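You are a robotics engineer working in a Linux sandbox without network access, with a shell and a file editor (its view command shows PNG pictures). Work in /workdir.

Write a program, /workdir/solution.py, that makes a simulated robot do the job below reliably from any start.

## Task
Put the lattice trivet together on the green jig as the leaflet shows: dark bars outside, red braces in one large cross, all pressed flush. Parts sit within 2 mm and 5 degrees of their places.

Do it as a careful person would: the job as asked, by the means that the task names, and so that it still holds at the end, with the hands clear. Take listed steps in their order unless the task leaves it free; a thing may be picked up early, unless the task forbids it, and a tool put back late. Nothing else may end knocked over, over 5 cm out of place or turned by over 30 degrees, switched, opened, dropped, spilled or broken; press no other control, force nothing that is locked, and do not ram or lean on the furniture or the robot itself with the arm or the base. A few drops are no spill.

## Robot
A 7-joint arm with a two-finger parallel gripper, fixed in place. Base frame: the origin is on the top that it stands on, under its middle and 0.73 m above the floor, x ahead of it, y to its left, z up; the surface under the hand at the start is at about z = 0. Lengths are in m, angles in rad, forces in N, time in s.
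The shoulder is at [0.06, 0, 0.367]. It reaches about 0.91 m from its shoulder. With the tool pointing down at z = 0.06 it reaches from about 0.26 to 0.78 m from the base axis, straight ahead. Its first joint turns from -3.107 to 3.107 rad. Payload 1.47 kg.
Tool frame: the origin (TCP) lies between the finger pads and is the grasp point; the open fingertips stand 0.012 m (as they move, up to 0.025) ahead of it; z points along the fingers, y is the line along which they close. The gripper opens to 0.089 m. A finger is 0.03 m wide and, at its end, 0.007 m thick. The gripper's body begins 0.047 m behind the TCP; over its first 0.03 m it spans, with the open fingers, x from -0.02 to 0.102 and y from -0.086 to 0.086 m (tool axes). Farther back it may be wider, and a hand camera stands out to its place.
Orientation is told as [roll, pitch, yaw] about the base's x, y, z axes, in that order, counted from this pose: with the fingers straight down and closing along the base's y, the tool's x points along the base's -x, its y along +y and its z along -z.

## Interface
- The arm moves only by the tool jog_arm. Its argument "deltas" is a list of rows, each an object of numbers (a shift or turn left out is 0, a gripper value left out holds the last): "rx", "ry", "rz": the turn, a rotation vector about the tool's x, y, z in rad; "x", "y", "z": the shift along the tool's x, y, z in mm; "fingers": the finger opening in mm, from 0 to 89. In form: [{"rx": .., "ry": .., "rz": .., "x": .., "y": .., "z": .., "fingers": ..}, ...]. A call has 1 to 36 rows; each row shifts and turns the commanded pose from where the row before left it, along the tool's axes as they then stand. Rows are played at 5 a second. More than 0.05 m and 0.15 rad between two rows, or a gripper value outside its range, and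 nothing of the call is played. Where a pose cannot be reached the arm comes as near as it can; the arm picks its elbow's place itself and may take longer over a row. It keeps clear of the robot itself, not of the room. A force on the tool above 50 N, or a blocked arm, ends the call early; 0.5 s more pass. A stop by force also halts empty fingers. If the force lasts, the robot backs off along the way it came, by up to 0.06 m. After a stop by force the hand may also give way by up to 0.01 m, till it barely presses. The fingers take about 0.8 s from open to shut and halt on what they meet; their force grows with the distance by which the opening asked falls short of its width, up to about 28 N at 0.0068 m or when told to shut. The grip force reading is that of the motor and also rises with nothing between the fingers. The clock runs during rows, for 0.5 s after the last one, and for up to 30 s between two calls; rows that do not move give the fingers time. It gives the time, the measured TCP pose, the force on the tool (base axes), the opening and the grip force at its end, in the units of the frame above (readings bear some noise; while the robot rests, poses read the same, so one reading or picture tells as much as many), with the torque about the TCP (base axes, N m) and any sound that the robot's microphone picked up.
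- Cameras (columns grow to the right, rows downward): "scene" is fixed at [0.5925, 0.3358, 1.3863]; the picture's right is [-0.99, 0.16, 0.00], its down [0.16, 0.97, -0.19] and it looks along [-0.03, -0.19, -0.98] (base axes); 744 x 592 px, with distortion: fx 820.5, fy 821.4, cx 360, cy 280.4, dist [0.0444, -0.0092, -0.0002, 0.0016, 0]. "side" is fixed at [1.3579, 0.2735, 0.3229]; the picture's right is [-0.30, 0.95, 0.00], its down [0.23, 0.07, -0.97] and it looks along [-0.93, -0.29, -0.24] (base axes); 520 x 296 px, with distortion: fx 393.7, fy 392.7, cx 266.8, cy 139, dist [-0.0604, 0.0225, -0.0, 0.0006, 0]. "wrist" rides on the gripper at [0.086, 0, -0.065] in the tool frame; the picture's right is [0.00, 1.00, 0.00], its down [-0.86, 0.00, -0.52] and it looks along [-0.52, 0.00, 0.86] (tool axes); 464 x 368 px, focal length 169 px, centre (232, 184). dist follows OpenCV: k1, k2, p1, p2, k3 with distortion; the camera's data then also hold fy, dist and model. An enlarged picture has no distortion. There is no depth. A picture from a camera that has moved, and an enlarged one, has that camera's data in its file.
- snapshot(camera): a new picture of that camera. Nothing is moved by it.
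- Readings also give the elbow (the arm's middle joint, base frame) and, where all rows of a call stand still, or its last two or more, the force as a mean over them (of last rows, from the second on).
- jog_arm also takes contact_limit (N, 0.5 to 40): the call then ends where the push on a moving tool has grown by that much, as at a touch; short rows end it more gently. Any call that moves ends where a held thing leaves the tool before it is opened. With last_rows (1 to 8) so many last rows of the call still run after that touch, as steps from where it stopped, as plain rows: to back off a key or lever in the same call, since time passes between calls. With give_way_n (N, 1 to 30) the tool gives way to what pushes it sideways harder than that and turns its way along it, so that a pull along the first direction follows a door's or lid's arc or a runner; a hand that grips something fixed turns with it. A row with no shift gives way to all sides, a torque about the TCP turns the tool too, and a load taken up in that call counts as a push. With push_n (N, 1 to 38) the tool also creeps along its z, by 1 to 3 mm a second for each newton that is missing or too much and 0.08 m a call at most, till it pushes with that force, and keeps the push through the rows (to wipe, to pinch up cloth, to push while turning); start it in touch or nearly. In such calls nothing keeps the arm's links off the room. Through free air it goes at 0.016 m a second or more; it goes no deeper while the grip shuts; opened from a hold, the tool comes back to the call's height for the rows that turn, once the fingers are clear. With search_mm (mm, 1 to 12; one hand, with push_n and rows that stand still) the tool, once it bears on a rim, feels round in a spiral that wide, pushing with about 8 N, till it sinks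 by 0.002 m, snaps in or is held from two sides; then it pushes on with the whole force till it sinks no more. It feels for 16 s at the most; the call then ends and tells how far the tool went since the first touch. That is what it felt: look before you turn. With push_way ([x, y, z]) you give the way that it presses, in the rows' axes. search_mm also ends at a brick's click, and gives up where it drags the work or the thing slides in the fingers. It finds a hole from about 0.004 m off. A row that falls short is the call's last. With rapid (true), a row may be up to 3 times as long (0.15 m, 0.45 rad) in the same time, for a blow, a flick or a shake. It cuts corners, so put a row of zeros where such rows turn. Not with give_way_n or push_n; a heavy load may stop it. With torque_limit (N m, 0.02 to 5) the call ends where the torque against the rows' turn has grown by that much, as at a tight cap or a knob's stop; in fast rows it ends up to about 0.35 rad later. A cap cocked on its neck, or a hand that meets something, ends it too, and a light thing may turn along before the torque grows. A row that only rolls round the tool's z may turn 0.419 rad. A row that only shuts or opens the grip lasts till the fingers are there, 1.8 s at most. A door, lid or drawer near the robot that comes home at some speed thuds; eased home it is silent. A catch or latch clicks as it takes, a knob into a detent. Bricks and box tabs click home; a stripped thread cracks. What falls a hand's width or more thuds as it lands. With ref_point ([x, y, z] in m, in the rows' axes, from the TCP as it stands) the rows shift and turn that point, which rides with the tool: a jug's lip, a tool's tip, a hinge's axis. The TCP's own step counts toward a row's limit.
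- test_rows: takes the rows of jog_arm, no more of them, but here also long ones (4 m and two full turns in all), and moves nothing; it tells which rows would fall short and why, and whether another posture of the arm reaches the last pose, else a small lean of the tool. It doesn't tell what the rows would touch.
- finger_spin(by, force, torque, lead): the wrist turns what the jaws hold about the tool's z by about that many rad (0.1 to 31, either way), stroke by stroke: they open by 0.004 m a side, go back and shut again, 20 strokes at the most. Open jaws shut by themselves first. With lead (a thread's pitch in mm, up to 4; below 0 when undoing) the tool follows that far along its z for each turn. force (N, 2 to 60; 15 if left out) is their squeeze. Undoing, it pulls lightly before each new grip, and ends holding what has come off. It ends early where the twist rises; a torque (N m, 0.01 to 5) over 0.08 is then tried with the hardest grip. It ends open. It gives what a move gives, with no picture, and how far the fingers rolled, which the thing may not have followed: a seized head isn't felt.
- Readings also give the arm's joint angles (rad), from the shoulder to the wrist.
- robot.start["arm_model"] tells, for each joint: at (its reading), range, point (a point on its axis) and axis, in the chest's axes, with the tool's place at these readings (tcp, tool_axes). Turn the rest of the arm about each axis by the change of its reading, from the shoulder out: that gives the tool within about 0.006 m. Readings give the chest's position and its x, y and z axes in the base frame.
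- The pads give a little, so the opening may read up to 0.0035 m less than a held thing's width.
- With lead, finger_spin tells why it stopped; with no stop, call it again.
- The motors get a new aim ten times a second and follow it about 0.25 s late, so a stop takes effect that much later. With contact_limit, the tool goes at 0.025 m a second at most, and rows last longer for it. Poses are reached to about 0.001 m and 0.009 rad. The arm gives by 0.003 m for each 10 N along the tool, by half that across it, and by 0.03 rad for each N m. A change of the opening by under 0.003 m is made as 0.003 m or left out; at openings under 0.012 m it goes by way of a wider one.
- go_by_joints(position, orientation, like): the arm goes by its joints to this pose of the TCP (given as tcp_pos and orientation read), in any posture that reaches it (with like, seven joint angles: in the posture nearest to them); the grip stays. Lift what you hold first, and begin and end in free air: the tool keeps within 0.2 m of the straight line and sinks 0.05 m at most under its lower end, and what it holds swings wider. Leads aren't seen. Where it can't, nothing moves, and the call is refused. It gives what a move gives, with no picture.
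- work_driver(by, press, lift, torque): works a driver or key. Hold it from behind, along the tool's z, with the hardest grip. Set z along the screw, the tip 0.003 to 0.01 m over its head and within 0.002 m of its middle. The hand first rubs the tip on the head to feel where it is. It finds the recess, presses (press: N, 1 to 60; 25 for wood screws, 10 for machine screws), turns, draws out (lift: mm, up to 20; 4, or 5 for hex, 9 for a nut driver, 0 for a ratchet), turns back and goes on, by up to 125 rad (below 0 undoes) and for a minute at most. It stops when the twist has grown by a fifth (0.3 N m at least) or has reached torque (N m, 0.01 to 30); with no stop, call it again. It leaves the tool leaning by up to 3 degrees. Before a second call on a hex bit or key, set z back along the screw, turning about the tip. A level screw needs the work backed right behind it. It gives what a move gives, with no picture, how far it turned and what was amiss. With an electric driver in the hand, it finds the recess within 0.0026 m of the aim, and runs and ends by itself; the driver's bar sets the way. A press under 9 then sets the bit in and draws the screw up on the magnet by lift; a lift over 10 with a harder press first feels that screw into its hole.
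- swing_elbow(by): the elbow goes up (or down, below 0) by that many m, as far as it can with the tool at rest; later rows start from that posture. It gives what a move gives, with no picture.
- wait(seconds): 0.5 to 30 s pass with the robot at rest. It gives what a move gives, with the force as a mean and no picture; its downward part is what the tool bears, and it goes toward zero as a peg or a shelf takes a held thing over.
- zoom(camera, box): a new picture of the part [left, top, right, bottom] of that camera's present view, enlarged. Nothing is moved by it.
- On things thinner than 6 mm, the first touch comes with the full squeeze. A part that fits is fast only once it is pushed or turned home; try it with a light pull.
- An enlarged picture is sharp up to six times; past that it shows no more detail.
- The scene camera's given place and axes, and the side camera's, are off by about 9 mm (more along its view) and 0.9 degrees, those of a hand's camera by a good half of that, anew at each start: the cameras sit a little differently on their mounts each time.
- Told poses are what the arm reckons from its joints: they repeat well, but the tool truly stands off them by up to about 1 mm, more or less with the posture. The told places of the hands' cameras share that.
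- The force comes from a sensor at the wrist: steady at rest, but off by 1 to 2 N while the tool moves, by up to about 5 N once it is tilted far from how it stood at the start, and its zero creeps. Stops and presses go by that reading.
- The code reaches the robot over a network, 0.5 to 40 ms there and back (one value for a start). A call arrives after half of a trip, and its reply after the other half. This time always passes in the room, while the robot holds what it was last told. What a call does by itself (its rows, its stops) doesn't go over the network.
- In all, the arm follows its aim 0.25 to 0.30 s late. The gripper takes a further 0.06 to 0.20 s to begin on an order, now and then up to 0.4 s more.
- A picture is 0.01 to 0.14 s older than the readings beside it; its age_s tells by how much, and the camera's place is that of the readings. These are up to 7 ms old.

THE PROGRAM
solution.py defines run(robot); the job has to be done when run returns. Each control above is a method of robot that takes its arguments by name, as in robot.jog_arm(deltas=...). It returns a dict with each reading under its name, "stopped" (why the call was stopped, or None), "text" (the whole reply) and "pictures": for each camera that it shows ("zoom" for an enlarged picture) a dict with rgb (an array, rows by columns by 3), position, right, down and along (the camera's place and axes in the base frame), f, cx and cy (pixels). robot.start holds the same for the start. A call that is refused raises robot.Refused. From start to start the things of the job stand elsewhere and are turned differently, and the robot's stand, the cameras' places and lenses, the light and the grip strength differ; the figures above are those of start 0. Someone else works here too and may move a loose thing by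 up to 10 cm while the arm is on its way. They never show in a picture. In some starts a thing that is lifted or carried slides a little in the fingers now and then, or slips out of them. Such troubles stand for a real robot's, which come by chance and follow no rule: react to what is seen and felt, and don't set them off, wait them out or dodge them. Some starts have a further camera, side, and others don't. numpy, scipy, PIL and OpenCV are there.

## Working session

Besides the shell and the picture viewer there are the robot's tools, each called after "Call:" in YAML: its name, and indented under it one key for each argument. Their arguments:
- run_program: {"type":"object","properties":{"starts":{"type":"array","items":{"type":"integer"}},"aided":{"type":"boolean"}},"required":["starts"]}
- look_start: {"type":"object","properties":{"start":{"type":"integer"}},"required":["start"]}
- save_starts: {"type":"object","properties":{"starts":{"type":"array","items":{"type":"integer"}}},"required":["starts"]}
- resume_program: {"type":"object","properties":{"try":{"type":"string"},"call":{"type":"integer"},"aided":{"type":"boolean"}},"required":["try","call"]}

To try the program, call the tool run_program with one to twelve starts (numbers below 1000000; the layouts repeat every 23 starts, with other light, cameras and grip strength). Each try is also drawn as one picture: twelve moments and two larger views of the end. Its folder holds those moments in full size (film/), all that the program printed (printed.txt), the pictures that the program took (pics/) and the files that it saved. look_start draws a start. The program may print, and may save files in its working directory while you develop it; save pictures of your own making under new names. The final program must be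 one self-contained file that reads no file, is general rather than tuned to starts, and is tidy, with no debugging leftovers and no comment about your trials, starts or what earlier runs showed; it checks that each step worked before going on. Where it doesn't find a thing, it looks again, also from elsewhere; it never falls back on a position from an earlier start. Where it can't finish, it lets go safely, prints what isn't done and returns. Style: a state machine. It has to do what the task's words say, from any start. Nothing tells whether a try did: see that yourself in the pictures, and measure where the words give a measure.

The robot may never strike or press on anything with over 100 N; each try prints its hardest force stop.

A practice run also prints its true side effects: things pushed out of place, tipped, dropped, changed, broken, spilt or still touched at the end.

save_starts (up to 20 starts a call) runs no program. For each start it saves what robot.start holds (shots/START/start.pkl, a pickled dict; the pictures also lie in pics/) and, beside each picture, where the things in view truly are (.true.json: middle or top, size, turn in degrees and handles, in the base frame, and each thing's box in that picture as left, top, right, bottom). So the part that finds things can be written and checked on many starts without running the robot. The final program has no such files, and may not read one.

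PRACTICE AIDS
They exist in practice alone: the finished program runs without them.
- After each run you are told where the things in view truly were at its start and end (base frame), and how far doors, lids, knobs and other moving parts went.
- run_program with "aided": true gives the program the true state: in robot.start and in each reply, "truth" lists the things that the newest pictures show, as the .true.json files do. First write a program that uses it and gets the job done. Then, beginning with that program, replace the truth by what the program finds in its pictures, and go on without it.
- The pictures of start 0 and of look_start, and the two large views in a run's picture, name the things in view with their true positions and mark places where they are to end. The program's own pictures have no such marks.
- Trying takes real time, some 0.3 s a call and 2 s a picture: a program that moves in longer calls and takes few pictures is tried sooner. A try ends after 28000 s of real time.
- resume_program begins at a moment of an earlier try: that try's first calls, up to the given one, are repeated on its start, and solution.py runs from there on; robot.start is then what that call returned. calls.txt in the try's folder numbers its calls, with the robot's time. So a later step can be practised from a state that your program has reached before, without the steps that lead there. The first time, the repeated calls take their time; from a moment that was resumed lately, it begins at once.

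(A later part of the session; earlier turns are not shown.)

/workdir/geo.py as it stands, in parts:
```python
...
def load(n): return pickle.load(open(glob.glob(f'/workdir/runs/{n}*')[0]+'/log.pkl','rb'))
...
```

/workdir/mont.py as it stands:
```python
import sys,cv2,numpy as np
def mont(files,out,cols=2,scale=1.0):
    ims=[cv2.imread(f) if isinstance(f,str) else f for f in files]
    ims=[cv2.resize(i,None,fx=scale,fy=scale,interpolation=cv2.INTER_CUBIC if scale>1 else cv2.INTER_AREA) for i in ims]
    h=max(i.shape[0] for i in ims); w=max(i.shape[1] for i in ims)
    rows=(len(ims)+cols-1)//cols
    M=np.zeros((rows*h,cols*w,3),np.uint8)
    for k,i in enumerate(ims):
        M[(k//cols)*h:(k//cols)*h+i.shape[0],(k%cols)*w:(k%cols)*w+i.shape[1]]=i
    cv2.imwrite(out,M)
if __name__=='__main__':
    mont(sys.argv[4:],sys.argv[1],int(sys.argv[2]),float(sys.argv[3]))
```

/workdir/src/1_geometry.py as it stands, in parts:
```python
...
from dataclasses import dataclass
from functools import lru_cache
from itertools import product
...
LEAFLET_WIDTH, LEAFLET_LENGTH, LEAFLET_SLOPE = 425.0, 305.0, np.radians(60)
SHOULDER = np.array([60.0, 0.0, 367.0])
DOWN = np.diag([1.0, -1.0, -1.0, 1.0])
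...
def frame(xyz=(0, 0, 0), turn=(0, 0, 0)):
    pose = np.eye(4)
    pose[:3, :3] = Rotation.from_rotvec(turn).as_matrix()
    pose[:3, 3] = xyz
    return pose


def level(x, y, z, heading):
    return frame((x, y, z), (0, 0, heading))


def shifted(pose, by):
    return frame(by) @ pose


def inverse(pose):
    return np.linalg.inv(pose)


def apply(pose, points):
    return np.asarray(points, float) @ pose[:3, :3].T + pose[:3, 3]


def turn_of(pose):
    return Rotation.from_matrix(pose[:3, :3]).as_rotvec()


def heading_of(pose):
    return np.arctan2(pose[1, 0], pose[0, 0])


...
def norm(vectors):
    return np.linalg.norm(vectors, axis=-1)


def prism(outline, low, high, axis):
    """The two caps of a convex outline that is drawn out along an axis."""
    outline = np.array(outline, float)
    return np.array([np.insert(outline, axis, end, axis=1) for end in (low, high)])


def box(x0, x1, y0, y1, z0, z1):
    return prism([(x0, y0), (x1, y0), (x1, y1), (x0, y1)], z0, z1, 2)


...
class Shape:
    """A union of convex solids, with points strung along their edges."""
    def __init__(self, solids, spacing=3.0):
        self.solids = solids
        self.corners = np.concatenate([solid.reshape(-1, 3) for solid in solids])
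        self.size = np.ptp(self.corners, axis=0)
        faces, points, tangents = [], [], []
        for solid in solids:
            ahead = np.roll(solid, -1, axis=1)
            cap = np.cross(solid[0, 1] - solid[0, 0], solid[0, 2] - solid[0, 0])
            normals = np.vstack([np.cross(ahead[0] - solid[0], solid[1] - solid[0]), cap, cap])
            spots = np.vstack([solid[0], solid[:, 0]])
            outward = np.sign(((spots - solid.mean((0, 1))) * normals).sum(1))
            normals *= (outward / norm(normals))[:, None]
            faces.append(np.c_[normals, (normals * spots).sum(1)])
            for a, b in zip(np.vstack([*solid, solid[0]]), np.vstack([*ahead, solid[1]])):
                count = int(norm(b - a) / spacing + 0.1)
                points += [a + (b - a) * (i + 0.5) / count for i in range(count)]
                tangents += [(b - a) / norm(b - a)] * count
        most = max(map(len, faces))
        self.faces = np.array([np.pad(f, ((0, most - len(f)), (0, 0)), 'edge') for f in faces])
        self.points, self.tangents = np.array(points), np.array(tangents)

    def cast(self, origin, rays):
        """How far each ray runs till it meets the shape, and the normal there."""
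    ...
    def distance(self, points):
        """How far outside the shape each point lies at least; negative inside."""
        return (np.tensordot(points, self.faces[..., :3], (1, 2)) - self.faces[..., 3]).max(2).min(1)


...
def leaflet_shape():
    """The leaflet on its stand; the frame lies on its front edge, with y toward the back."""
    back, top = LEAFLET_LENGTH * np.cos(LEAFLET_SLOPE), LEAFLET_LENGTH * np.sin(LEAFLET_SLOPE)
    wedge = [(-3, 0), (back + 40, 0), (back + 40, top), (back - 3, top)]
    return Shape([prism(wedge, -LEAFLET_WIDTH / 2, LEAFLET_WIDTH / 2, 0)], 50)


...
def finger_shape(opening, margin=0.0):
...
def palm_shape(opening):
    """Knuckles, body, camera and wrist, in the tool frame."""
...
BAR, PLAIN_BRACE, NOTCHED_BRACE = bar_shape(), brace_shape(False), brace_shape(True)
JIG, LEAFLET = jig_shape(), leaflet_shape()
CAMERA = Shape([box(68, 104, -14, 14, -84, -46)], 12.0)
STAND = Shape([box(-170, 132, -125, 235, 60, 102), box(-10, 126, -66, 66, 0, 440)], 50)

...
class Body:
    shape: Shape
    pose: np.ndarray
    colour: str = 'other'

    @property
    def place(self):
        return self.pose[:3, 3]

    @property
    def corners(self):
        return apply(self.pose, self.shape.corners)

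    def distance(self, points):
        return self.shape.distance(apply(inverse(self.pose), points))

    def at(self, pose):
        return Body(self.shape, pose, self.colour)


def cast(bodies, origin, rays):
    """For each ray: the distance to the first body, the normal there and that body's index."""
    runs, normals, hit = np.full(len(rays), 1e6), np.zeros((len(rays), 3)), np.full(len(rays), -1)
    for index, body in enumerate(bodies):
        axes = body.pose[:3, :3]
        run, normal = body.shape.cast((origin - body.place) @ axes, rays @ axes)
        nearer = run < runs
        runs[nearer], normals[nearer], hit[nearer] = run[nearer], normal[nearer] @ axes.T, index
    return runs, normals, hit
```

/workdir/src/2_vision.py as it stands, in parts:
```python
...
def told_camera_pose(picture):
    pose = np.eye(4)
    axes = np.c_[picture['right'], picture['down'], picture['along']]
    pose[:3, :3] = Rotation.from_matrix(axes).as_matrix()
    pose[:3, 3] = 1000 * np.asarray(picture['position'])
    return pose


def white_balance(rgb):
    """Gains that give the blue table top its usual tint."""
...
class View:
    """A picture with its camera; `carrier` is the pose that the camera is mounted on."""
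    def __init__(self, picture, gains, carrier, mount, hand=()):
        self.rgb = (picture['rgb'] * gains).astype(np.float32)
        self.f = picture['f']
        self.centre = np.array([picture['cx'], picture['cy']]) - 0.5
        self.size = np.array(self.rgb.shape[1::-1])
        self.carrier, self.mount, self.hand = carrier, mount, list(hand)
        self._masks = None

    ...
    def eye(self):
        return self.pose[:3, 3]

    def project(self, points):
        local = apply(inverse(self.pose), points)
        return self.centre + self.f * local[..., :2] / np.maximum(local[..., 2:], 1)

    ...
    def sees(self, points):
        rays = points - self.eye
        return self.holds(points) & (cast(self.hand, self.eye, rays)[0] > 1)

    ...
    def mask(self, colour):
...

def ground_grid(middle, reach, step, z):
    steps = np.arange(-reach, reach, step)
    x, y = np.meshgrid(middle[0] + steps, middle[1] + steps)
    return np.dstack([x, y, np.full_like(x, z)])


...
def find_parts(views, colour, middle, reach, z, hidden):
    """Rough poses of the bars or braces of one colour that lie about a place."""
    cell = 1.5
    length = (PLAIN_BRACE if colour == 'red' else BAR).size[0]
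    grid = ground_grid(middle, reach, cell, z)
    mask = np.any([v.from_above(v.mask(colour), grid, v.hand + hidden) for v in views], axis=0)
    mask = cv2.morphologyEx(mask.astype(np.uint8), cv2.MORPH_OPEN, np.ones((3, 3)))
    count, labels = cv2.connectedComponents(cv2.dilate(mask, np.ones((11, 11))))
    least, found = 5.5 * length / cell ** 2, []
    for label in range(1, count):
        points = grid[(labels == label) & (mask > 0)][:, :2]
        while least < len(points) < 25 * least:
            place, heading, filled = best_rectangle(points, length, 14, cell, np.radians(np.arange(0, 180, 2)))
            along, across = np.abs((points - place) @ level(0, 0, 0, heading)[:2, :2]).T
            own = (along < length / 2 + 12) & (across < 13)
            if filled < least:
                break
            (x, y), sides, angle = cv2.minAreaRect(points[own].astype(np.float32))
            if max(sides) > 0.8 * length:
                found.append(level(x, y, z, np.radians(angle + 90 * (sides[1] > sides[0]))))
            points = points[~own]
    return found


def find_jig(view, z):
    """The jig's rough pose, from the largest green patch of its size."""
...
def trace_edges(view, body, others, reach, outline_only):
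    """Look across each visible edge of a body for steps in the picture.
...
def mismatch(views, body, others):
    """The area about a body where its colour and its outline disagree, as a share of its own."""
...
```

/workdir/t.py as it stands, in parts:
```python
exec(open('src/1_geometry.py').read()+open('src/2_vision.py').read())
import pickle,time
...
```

View /workdir/pics/a.png

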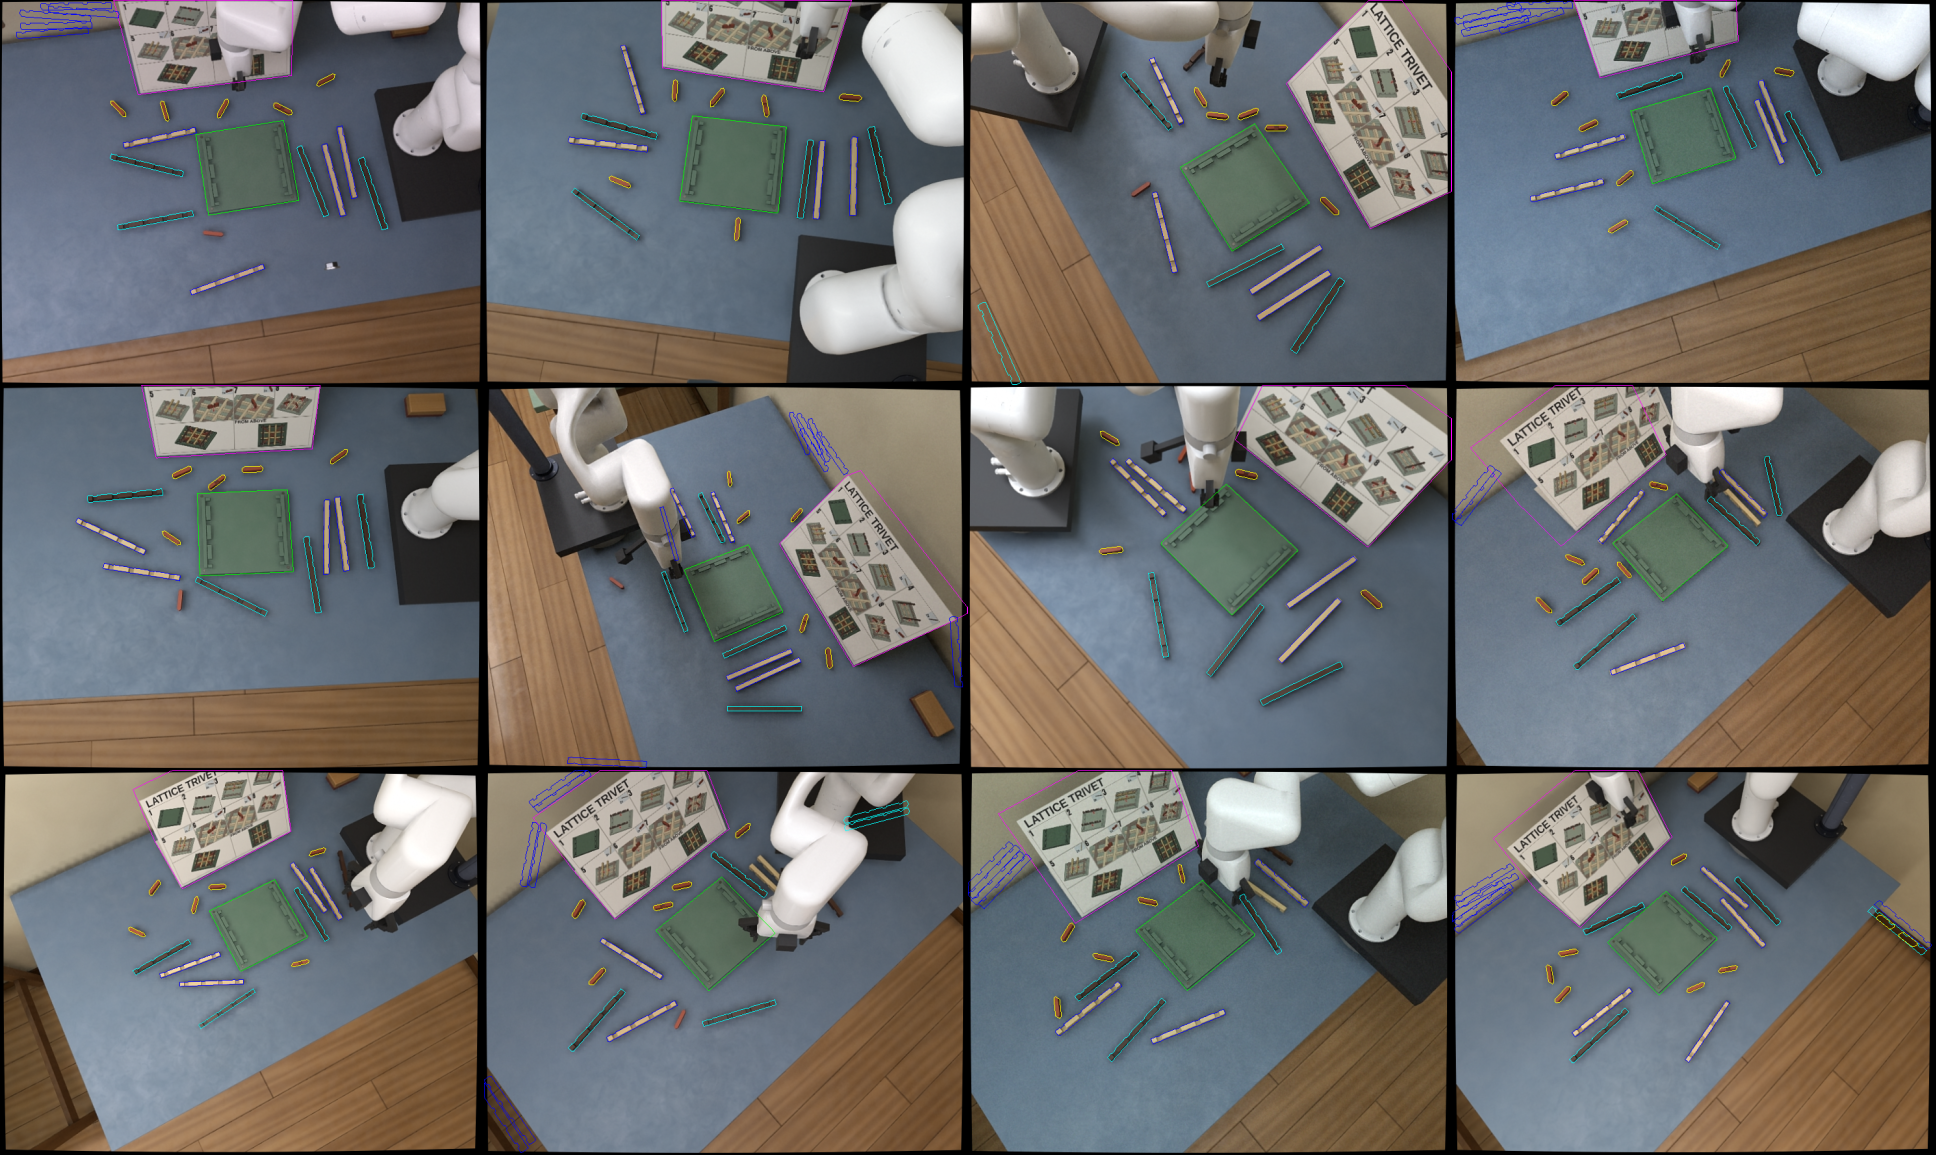

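```bash
cd /workdir; cat > lib.py <<'E'
import glob,pickle,time,sys
exec(''.join(open(f).read() for f in sorted(glob.glob('/workdir/src/[1-8]_*.py'))))
from mont import mont
np.set_printoptions(precision=3,suppress=True,linewidth=170)
def draw(view,bodies,others=(),text=''):
    im=np.clip(view.rgb[:,:,::-1],0,255).astype(np.uint8).copy()
    for b in bodies:
        t=trace_edges(view,b,[o for o in list(bodies)+list(others) if o is not b],1.0,False)
        if t:
            for p in view.project(t[0]): cv2.circle(im,tuple(np.round(p*16).astype(int)),14,(0,255,255),-1,shift=4)
    cv2.putText(im,text,(3,14),0,0.5,(255,255,255),1); return im
E
cat > t2.py <<'E'
exec(open('lib.py').read())
L=pickle.load(open('runs/006_start0/log.pkl','rb'))
s=pickle.load(open('shots/0/start.pkl','rb'))
T0=frame(1000*np.array(s['tcp_pos'])); T0[:3,:3]=np.diag([-1,1,-1.])
M=inverse(T0)@told_camera_pose(s['pictures']['wrist']); print(M)
g=white_balance(L[15]['rgb'])
def mk(p,mount):
    C=told_camera_pose(p); T=frame(1000*p['tcp']); T[:3,:3]=C[:3,:3]@M[:3,:3].T
    w=round(p['w']*1000); return View(p,g,T,mount,[Body(finger_shape(w,2.0),T),Body(palm_shape(w),T)])
V=[mk(p,M) for p in L[:30]]
J=Body(JIG,find_jig(V[15],12.1),'green'); print(J.place,heading_of(J.pose))
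t=time.time()
for reaches in ((8,),(4,),(2,),(1.2,),(0.8,),(0.8,)):
    print(fit(V,[J],[],(10,10,0.01,0.002,0.002,0.05),reaches,(5,5,5,.015,.015,.015)),J.place,turn_of(J.pose),(T0@V[0].mount)[:3,3]-(T0@M)[:3,3],turn_of(inverse(M)@V[0].mount),round(time.time()-t,1))
pickle.dump((M,V[0].mount,J.pose,g),open('cal.pkl','wb'))
for k in range(0,30,5):
    B=J.at(J.pose); print(k,fit(V[k:k+5],[B],[],(2,2,1,0.003,0.003,0.01),(1.2,0.8,0.8)),(inverse(J.pose)@B.pose)[:3,3],turn_of(inverse(J.pose)@B.pose)*1000)
mont([draw(V[k],[J]) for k in (0,1,2,3,5,6,7,8)],'pics/a.png',4,1)
E
python3 t2.py
```

```text
[[  0.     -0.855  -0.518  86.5  ]
 [  1.     -0.      0.001   1.   ]
 [ -0.001  -0.518   0.855 -64.7  ]
 [  0.      0.      0.      1.   ]]
[500.   -2.5  12.1] 0.0
0.9778565101860053 [500.195   2.267  12.1  ] [-0.001  0.001  0.009] [-1.636 -3.031  0.684] [-0.002 -0.007 -0.002] 0.2
0.9952991452991453 [500.153   2.294  12.1  ] [-0.001  0.001  0.007] [-1.606 -3.168  0.607] [-0.002 -0.008  0.   ] 0.4
0.9832976445396145 [500.135   2.312  12.1  ] [-0.001  0.001  0.006] [-1.62  -3.086  0.594] [-0.002 -0.008  0.001] 0.6
0.6769346356123216 [500.105   2.208  12.1  ] [0.    0.001 0.006] [-1.874 -3.351  0.284] [-0.003 -0.007  0.001] 0.9
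0.6789964618848504 [500.108   2.189  12.1  ] [0.001 0.001 0.006] [-1.949 -3.375  0.218] [-0.003 -0.007  0.001] 1.1
0.6767102723568518 [500.113   2.176  12.1  ] [0.001 0.001 0.007] [-1.967 -3.398  0.203] [-0.003 -0.007  0.001] 1.3
0 0.661189358372457 [-0.137  0.112 -0.037] [0.869 1.391 0.238]
5 0.6749844042420462 [ 0.107 -0.085  0.066] [-0.105  0.18  -0.282]
10 0.6947791164658634 [ 0.056 -0.084 -0.106] [ 0.316 -0.854 -0.893]
15 0.6678304239401496 [ 0.022 -0.027  0.145] [ 0.945  0.108 -0.032]
20 0.6906005221932114 [-0.028 -0.184 -0.089] [-1.358 -0.426 -0.192]
25 0.6878531073446328 [-0.021  0.008 -0.22 ] [ 0.644 -1.434  1.254]
```

View /workdir/pics/a.png

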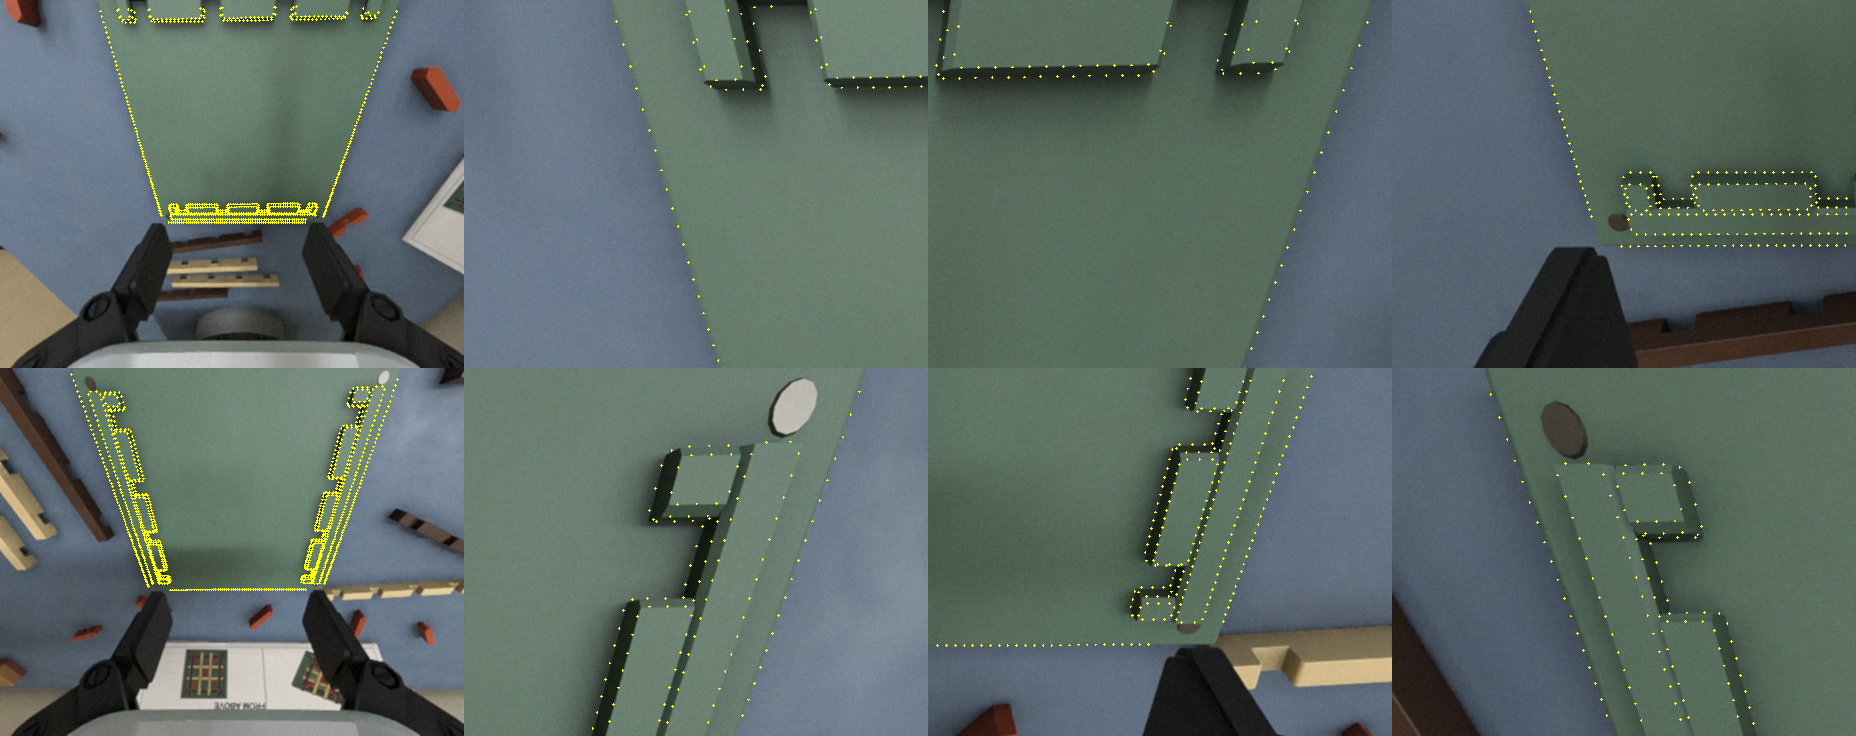

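```bash
cd /workdir; cat > t3.py <<'E'
exec(open('lib.py').read())
L=pickle.load(open('runs/007_start0/log.pkl','rb'))
M,mount,JP,g=pickle.load(open('cal.pkl','rb')); J=Body(JIG,JP,'green')
def mk(p,mount):
    C=told_camera_pose(p); T=frame(1000*p['tcp']); T[:3,:3]=C[:3,:3]@M[:3,:3].T
    w=round(p['w']*1000); return View(p,g,T,mount,[Body(finger_shape(w,2.0),T),Body(palm_shape(w),T)])
ims=[]
for idx,col in ((range(0,5),'light'),(range(5,10),'light'),(range(10,15),'light'),((15,16),'red'),((17,18),'red'),((19,20),'red'),(range(21,26),'light'),(range(26,31),'light'),((31,32),'red'),((33,34),'red'),((37,38),'red'),((39,40),'red')):
    V=[mk(L[i],mount) for i in idx]; c=V[0].carrier[:3,3]
    F=find_parts(V,col,c,160,7.5,[J]); F.sort(key=lambda T:norm(T[:2,3]-c[:2]))
    if not F: print(idx,'none'); continue
    out=[]
    t=time.time()
    for shape in ([BAR] if col!='red' else [PLAIN_BRACE,NOTCHED_BRACE]):
        for k in range(4 if shape is not PLAIN_BRACE else 2):
            T=F[0]@frame(turn=(k*np.pi/2,0,0)); T[2,3]=shape.size[2 if k%2==0 else 1]/2
            B=Body(shape,T,col); sp=(8,8,0.5,0.003,0.003,0.1) if k%2==0 else (8,0.5,8,0.003,0.1,0.003)
            s=fit(V,[B],[J],sp,(6,3,1.5,1,0.8)); out.append((mismatch(V,B,[J]),s,k,shape is NOTCHED_BRACE,B))
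    out.sort(key=lambda o:o[0])
    print(idx,[(round(o[0],3),round(float(o[1]),2),o[2],o[3]) for o in out],out[0][4].place,round(heading_of(out[0][4].pose),3),'rough',F[0][:2,3],round(time.time()-t,1))
    ims.append(draw(V[min(2,len(V)-1)],[out[0][4]],[J]))
mont(ims,'pics/a.png',4,1)
E
python3 t3.py | sed 's/np.float64//g'
```

```text
range(0, 5) [((0.0), 0.78, 0, False), ((0.006), 0.82, 2, False), ((0.172), 0.36, 1, False), ((0.191), 0.34, 3, False)] [594.507 289.038   8.858] 0.199 rough [586.751 287.032] 0.6
range(5, 10) [((0.004), 0.82, 0, False), ((0.028), 0.57, 3, False), ((0.103), 0.69, 2, False), ((0.123), 0.45, 1, False)] [593.893 289.109   8.307] 0.199 rough [592.513 289.849] 0.6
range(10, 15) [((0.182), 0.14, 2, False), ((0.186), 0.12, 3, False), ((0.267), 0.14, 0, False), ((0.269), 0.09, 1, False)] [545.604 427.228   7.508] 2.772 rough [553.945 428.518] 0.2
(15, 16) [((0.008), 0.88, 0, False), ((0.027), 0.77, 2, True), ((0.031), 0.64, 0, True), ((0.056), 0.48, 1, False), ((0.077), 0.29, 1, True), ((0.107), 0.27, 3, True)] [613.502 167.579   7.709] 2.885 rough [612.968 168.421] 0.3
(17, 18) [((0.001), 0.94, 0, False), ((0.001), 0.94, 2, True), ((0.004), 0.77, 0, True), ((0.35), 0.17, 1, True), ((0.37), 0.35, 1, False), ((0.39), 0.26, 3, True)] [613.524 166.792   7.912] 2.886 rough [610.974 166.744] 0.3
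(19, 20) [((0.002), 1.0, 0, False), ((0.002), 1.0, 2, True), ((0.006), 0.71, 0, True), ((0.353), 0.3, 1, True), ((0.357), 0.35, 1, False), ((0.391), 0.19, 3, True)] [614.057 167.194   8.557] 2.886 rough [612.025 167.07 ] 0.3
range(21, 26) [((0.002), 0.7, 2, False), ((0.02), 0.45, 0, False), ((0.142), 0.41, 1, False), ((0.188), 0.34, 3, False)] [274.77   71.954   8.249] 1.644 rough [272.988  77.809] 0.5
range(26, 31) [((0.001), 0.86, 2, False), ((0.012), 0.49, 1, False), ((0.098), 0.5, 0, False), ((0.106), 0.43, 3, False)] [275.16   71.992   8.326] 1.646 rough [273.59   71.059] 0.6
(31, 32) [((0.02), 0.75, 0, True), ((0.031), 0.74, 0, False), ((0.032), 0.67, 2, True), ((0.309), 0.35, 1, True), ((0.326), 0.39, 3, True), ((0.35), 0.39, 1, False)] [ 375.813 -145.512    7.652] 2.484 rough [ 373.507 -144.766] 0.3
(33, 34) [((0.0), 0.85, 0, True), ((0.031), 0.5, 3, True), ((0.069), 0.81, 0, False), ((0.091), 0.72, 2, True), ((0.099), 0.46, 1, False), ((0.127), 0.42, 1, True)] [ 376.501 -145.752    8.015] 2.482 rough [ 375.775 -146.809] 0.3
(37, 38) [((0.007), 0.93, 0, False), ((0.007), 0.94, 2, True), ((0.01), 0.76, 0, True), ((0.35), 0.4, 1, False), ((0.371), 0.29, 3, True), ((0.383), 0.23, 1, True)] [ 242.504 -211.129    7.921] 0.348 rough [ 240.469 -212.302] 0.3
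(39, 40) [((0.068), 0.91, 2, True), ((0.095), 0.94, 0, False), ((0.124), 0.67, 0, True), ((0.231), 0.36, 3, True), ((0.251), 0.39, 1, False), ((0.341), 0.28, 1, True)] [ 229.779 -152.389    7.44 ] 0.429 rough [ 229.362 -153.726] 0.3
```

View /workdir/pics/a.png

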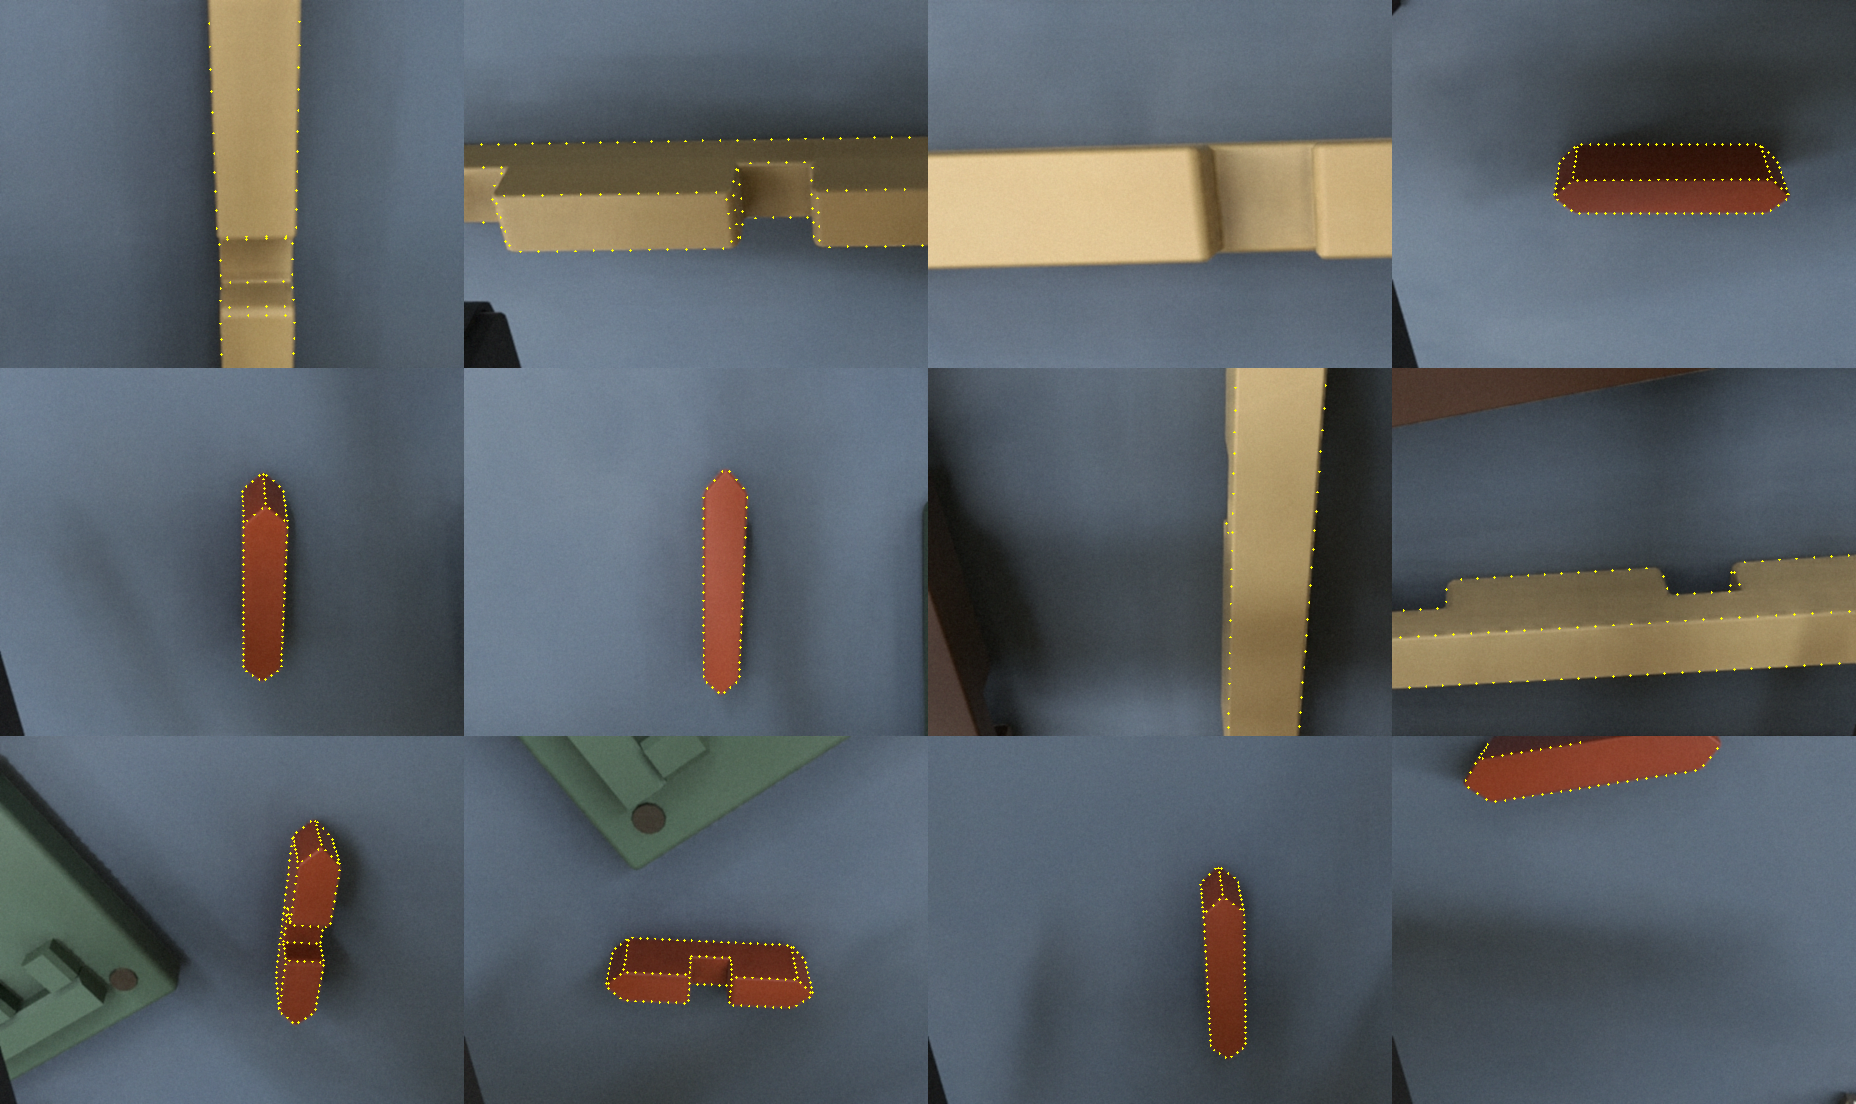

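```bash
cd /workdir; python3 - <<'E'
import re
s=open('src/1_geometry.py').read()
s=s.replace("""        self.points, self.tangents = np.array(points), np.array(tangents)
""","""        self.points, self.tangents = np.array(points), np.array(tangents)
        self.skin = np.vstack([self.points, self.corners])
""")
s=s.replace("""    wedge = [(-3, 0), (back + 40, 0), (back + 40, top), (back - 3, top)]
    return Shape([prism(wedge, -LEAFLET_WIDTH / 2, LEAFLET_WIDTH / 2, 0)], 50)""","""    wedge = [(-6, 0), (back + 40, 0), (back + 40, top + 15), (back - 20, top + 15)]
    return Shape([prism(wedge, -LEAFLET_WIDTH / 2 - 8, LEAFLET_WIDTH / 2 + 8, 0)], 20)""")
s=s.replace("""STAND = Shape(""","""BEHIND_LEAFLET = Shape([box(-900, 900, 200, 400, 0, 900)], 400)
STAND = Shape(""")
s+='''

def hand_at(pose, opening):
    return [Body(finger_shape(opening), pose), Body(palm_shape(opening), pose), Body(CAMERA, pose)]


def clearance(movers, obstacles, enough=20.0):
    """The least distance between two groups of bodies, as far as it is under `enough`."""
    least = enough
    boxes = [(corners.min(0), corners.max(0)) for corners in (body.corners for body in obstacles)]
    for mover in movers:
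        corners = mover.corners
        low, high = corners.min(0), corners.max(0)
        for obstacle, (other_low, other_high) in zip(obstacles, boxes):
            if max((low - other_high).max(), (other_low - high).max()) < least:
                for a, b in ((mover, obstacle), (obstacle, mover)):
                    least = min(least, a.distance(apply(b.pose, b.shape.skin)).min())
    return least


def lowest(bodies):
    return min(body.corners[:, 2].min() for body in bodies)
'''
s=s.replace("    return runs, normals, hit\n\n\n\n","    return runs, normals, hit\n\n\n")
open('src/1_geometry.py','w').write(s+'\n\n')
s=open('src/2_vision.py').read()
s=s.replace("""            if max(sides) > 0.8 * length:
                found.append(level(x, y, z, np.radians(angle + 90 * (sides[1] > sides[0]))))
""","""            pose = level(x, y, z, np.radians(angle + 90 * (sides[1] > sides[0])))
            ring = apply(pose, [(u, v, 0) for u in np.linspace(-0.6, 0.6, 9) * length for v in (-24, -18, 18, 24)])
            if max(sides) > 0.7 * length and share(views, ring, 'table', 'green') > 0.4:
                found.append(pose)
""")
s=s.replace('''def ground_grid(''','''def share(views, points, *colours):
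    """Of the points that are in view, the share that shows one of the colours; nan if few are."""
    seen, shown = np.zeros((2, len(points)), bool)
    for view in views:
        here = view.sees(points)
        columns, rows = np.round(view.project(points[here])).astype(int).T
        shown[here] |= np.any([view.mask(colour)[rows, columns] for colour in colours], axis=0)
        seen |= here
    return shown[seen].mean() if seen.mean() > 0.3 else np.nan


def ground_grid(''')
open('src/2_vision.py','w').write(s)
E
cat > src/3_arm.py <<'E'
# ---------------------------------------------------------------- the arm

ROLL_LIMIT = 2.55


class Setback(Exception):
    """A step has not worked."""


def polar(pose):
    """A tool pose as radius, azimuth, height, roll of the wrist and two angles of lean."""
    x, y = pose[:2, 3] - SHOULDER[:2]
    azimuth = np.arctan2(y, x)
    local = level(0, 0, 0, -azimuth) @ pose
    lean = np.cross((0, 0, -1), local[:3, 2])
    lean *= np.arccos(np.clip(-local[2, 2], -1, 1)) / max(norm(lean), 1e-9)
    return np.array([np.hypot(x, y), azimuth, pose[2, 3], heading_of(frame(turn=-lean) @ local), *lean[:2]])


def from_polar(radius, azimuth, z, roll=0.0, lean_x=0.0, lean_y=0.0):
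    turned = level(*SHOULDER[:2], 0, azimuth)
    return turned @ frame((radius, 0, z), (lean_x, lean_y, 0)) @ level(0, 0, 0, roll) @ DOWN


def in_reach(pose):
    """Whether the wrist's roll and its distance from the shoulder allow a tool pose."""
    axis = pose[:3, 2]
    outward = (pose[:3, 3] - SHOULDER) * (1, 1, 0)
    outward -= axis * (outward @ axis)
    wrist = pose[:3, 3] - 247 * axis - 76 * outward / norm(outward)
    return abs(polar(pose)[3]) < ROLL_LIMIT and 150 < norm(wrist - SHOULDER) < 640


def straight(start, end, step):
    """Poses on the straight way between two, a row apart."""
    turn = turn_of(inverse(start) @ end)
    count = int(np.ceil(max(norm(end[:3, 3] - start[:3, 3]) / step, norm(turn) / 0.14, 1e-9)))
    return [shifted(start @ frame(turn=t * turn), t * (end[:3, 3] - start[:3, 3]))
            for t in np.arange(1, count + 1) / count]


def rows_along(start, path):
    steps = [inverse(a) @ b for a, b in zip([start] + path, path)]
    return [dict(zip(('x', 'y', 'z', 'rx', 'ry', 'rz'), map(float, np.r_[step[:3, 3], turn_of(step)])))
            for step in steps]


class Arm:
    """The robot's controls in mm and poses; `aim` is the commanded pose and `pose` the measured one."""

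    def __init__(self, robot):
        self.robot = robot
        self.read(robot.start)
        self.aim, self.opening = self.pose, self.width
        self.told_mount = inverse(self.pose) @ told_camera_pose(robot.start['pictures']['wrist'])
        self.mount, self.scene_error = self.told_mount, np.eye(4)
        self.first_pictures = robot.start['pictures']
        self.gains = {name: white_balance(picture['rgb']) for name, picture in self.first_pictures.items()}

    def read(self, reply):
        self.pose = frame(1000 * np.asarray(reply['tcp_pos']))
        self.pose[:3, :3] = Rotation.from_euler('xyz', reply['orientation']).as_matrix() * (-1, 1, -1)
        self.force = np.asarray(reply['wrist_force'], float)
        self.width = 1000 * reply['width']
        self.joints = np.asarray(reply['joint angles'])
        self.stopped = reply['stopped']

    def move(self, *poses, step=40.0, opening=None, rest=2, **limits):
        """Go through the poses on straight lines; tells whether the way was gone to its end."""
        path = [self.aim]
        for pose in poses:
            path += straight(path[-1], pose, step)
        path = path[1:] + path[-1:] * rest
        self.opening = self.opening if opening is None else opening
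        for first in range(0, len(path), 36):
            part = path[first:first + 36]
            rows = [dict(row, fingers=float(self.opening)) for row in rows_along(self.aim, part)]
            self.read(self.robot.jog_arm(deltas=rows, **limits))
            if self.stopped:
                fine = [p for a, b in zip([self.aim] + part, part) for p in straight(a, b, 0.5)]
                self.aim = min(fine, key=lambda pose: self.gap(pose))
                if self.gap(self.aim) > 4:
                    self.aim = self.pose
                return False
            self.aim = part[-1]
        return True

    def gap(self, pose):
        off = inverse(self.pose) @ pose
        return norm(off[:3, 3]) + 100 * norm(turn_of(off))

    def travel(self, *poses, **options):
        """A move through free air that has to arrive."""
        arrived = self.move(*poses, **options)
        gap = self.gap(self.aim)
        if gap > 2:
            self.aim = self.pose
        if not arrived or gap > 10:
            raise Setback(f'the arm did not arrive ({self.stopped})')

    def settle(self, pose):
        """Correct the pose finely. The motors ignore small steps, so the way leads over a detour."""
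        aim = pose @ inverse(self.pose) @ self.aim
        self.travel(shifted(aim, (0, 0, 4)) @ frame(turn=(0.03, 0, 0)), aim, step=2.0)

    def set_fingers(self, opening):
        self.move(opening=opening, rest=4)

    def can_follow(self, path):
        marks = [path[i] for i in np.unique(np.linspace(0, len(path) - 1, 30).round().astype(int))]
        try:
            return 'fall short' not in self.robot.test_rows(deltas=rows_along(self.aim, marks))['text']
        except self.robot.Refused:
            return False

    def straighten(self, pose):
        """Go to a pose high in the air with the elbow upright."""
        _, azimuth, _, roll, _, _ = polar(pose)
        orientation = Rotation.from_matrix(pose[:3, :3] * (-1, 1, -1)).as_euler('xyz')
        try:
            self.read(self.robot.go_by_joints(position=list(pose[:3, 3] / 1000), orientation=list(orientation),
                                              like=[azimuth, -0.3, 0, 1.7, 0, 1.0, -roll]))
        except self.robot.Refused as refusal:
            raise Setback(f'the arm cannot change its posture ({refusal})')
        self.aim = pose if self.gap(pose) < 3 else self.pose

    def lens(self, camera, pose=None):
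        """A camera's whole view, without a new picture."""
        return self.view(camera, self.first_pictures[camera], self.pose if pose is None else pose)

    def view(self, camera, picture, pose):
        if camera == 'scene':
            return View(picture, self.gains[camera], self.scene_error, told_camera_pose(picture))
        width = round(self.width)
        hand = [Body(finger_shape(width, 1.5), pose), Body(palm_shape(width), pose)]
        return View(picture, self.gains[camera], pose, self.mount, hand)

    def look(self, camera, points=None, border=12.0):
        """A picture that is enlarged about the points, with a border in mm."""
        lens = self.lens(camera)
        middle, size = lens.size / 2, lens.size
        if points is not None:
            pixels = np.clip(lens.project(points), 0, lens.size)
            extent = np.ptp(pixels, axis=0) + 2 * border * lens.f / norm(points - lens.eye).min()
            size = lens.size * np.clip((extent / lens.size).max(), 1 / 6, 1)
            middle = np.clip((pixels.min(0) + pixels.max(0)) / 2, size / 2, lens.size - size / 2)
        corners = np.clip(np.r_[middle - size / 2, middle + size / 2], 0, np.tile(lens.size, 2))
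        picture = self.robot.zoom(camera=camera, box=[float(c) for c in corners])['pictures']['zoom']
        if camera == 'wrist':
            self.pose = self.pose.copy()
            self.pose[:3, :3] = (told_camera_pose(picture) @ inverse(self.told_mount))[:3, :3]
        return self.view(camera, picture, self.pose)


E
python3 - <<'E'
s=open('/workdir/src/2_vision.py').read()
s=s.replace("""        self.rgb = (picture['rgb'] * gains).astype(np.float32)
        self.f = picture['f']""","""        self.raw, self.gains = picture['rgb'], gains
        self.f = picture['f']""").replace("self.size = np.array(self.rgb.shape[1::-1])","self.size = np.array(self.raw.shape[1::-1])")
s=s.replace("""    @property
    def pose(self):
        return self.carrier""","""    @cached_property
    def rgb(self):
        return (self.raw * self.gains).astype(np.float32)

    @property
    def pose(self):
        return self.carrier""")
open('/workdir/src/2_vision.py','w').write(s)
s=open('/workdir/src/1_geometry.py').read().replace('import lru_cache','import cached_property, lru_cache')
open('/workdir/src/1_geometry.py','w').write(s)
E
cat > dev_common.py <<'E'


# ======== DEV
import pickle, time, io, base64, zlib, traceback
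np.set_printoptions(precision=3, suppress=True, linewidth=200)
SHAPES = dict(BAR=BAR, PLAIN_BRACE=PLAIN_BRACE, NOTCHED_BRACE=NOTCHED_BRACE, JIG=JIG, LEAFLET=LEAFLET, STAND=STAND, BEHIND_LEAFLET=BEHIND_LEAFLET)
class Spy:
    def __init__(s, robot, verbose=True):
        s.r = robot; s.start = robot.start; s.Refused = robot.Refused; s.n = 0; s.verbose = verbose; s.pics = 0; s.t = 0
    def __getattr__(s, name):
        def call(**kw):
            s.n += 1
            r = getattr(s.r, name)(**kw)
            if name == 'zoom': s.pics += 1
            if 'tcp_pos' in r: s.t = r['time_s']
            if s.verbose and name == 'test_rows' and 'fall short' in r['text']: print('   #%d test' % s.n, r['text'][:200].replace('\n', ' | '))
            if s.verbose and 'tcp_pos' in r:
                extra = {k: v for k, v in kw.items() if k not in ('deltas', 'like', 'position', 'orientation')}
                snd = [l for l in r['text'].split('\n') if 'sound' in l.lower() or 'heard' in l.lower()]
                print('   #%d %s n%d' % (s.n, name[:3], len(kw.get('deltas', []))), extra or '', (1000 * np.array(r['tcp_pos'])).round(1), 'F', r['wrist_force'], 'w', round(1000 * r['width'], 1), 'q357', [r['joint angles'][k] for k in (2, 4, 6)], 't', r['time_s'], r['stopped'] or '', snd or '')
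            return r
        return call
LOG = []
_look = Arm.look
def look(self, camera, *a, **k):
    v = _look(self, camera, *a, **k)
    LOG.append(dict(cam=camera, n=self.robot.n, jpg=cv2.imencode('.png', v.raw)[1], gains=v.gains, f=v.f, cx=v.centre[0] + .5, cy=v.centre[1] + .5, carrier=v.carrier.copy(), mount=v.mount.copy(), w=round(self.width)))
    return v
Arm.look = look
def save_log(): pickle.dump(LOG, open('log.pkl', 'wb'))
E
cat > build.py <<'E'
import glob,sys
s=''.join(open(f).read() for f in sorted(glob.glob('/workdir/src/[1-8]_*.py')))
if len(sys.argv)>1: s+=open('/workdir/dev_common.py').read()+''.join(open(f).read() for f in sys.argv[1:])
open('/workdir/solution.py','w').write(s.rstrip()+'\n'); compile(s,'s','exec'); print(len(s.split('\n')),'lines')
E
cat >> lib.py <<'E'
def load(run):
    d=sorted(glob.glob(f'/workdir/runs/{run}*'))[0]; V=[]
    for p in pickle.load(open(d+'/log.pkl','rb')):
        p['rgb']=cv2.imdecode(p['jpg'],1); T=p['carrier']
        hand=[Body(finger_shape(p['w'],1.5),T),Body(palm_shape(p['w']),T)] if p['cam']=='wrist' else []
        v=View(p,p['gains'],T,p['mount'],hand); v.n=p['n']; v.cam=p['cam']; v.info=p; V.append(v)
    return V
def bgr(v,text=''):
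    im=np.clip(v.rgb[:,:,::-1],0,255).astype(np.uint8).copy(); cv2.putText(im,text,(3,14),0,0.5,(0,255,255),1); return im
E
cat > show.py <<'E'
exec(open('/workdir/lib.py').read())
V=load(sys.argv[1]); idx=eval(sys.argv[4])
mont([bgr(V[i],f'{i} #{V[i].n}') for i in idx],'/workdir/pics/a.png',int(sys.argv[2]),float(sys.argv[3]))
E
python3 t.py; head -5 runs/008_start0/calls.txt
```

```text
0 [508.  31.] 3.14 [4, 5, 5] [-46. 247.] -0.03 1.1
1 [ 309. -297.] 3.12 [4, 4, 6] [ -4. 233.] -0.03 0.7
2 [ 556. -138.] 2.36 [3, 4, 5] [ -36. -227.] 3.04 0.9
3 [504. -11.] 3.14 [4, 4, 6] [ 37. 242.] -0.02 1.0
4 [524. -12.] 3.14 [4, 4, 5] [-16. 227.] 0.02 0.7
5 [ 289. -399.] 1.57 [4, 4, 5] [-125. -217.] -3.11 1.5
6 [ 511. -127.] 2.36 [3, 4, 4] [ -18. -231.] -3.09 0.5
7 [ 385. -305.] 3.14 [4, 4, 5] [-22. 226.] 0.09 0.9
8 [486.  -2.] 3.13 [3, 4, 6] [ 48. 238.] 0.05 0.7
9 [ 358. -294.] 2.36 [3, 3, 5] [ 30. 218.] 0.0 1.1
10 [ 412. -282.] 3.14 [3, 3, 5] [-22. 230.] -0.07 0.8
11 [500.  60.] 3.13 [4, 5, 6] [ 65. 232.] 0.09 1.2
1 3.8 s go_by_joints
2 3.9 s test_rows
3 3.9 s test_rows
4 3.9 s test_rows
5 3.9 s test_rows
```

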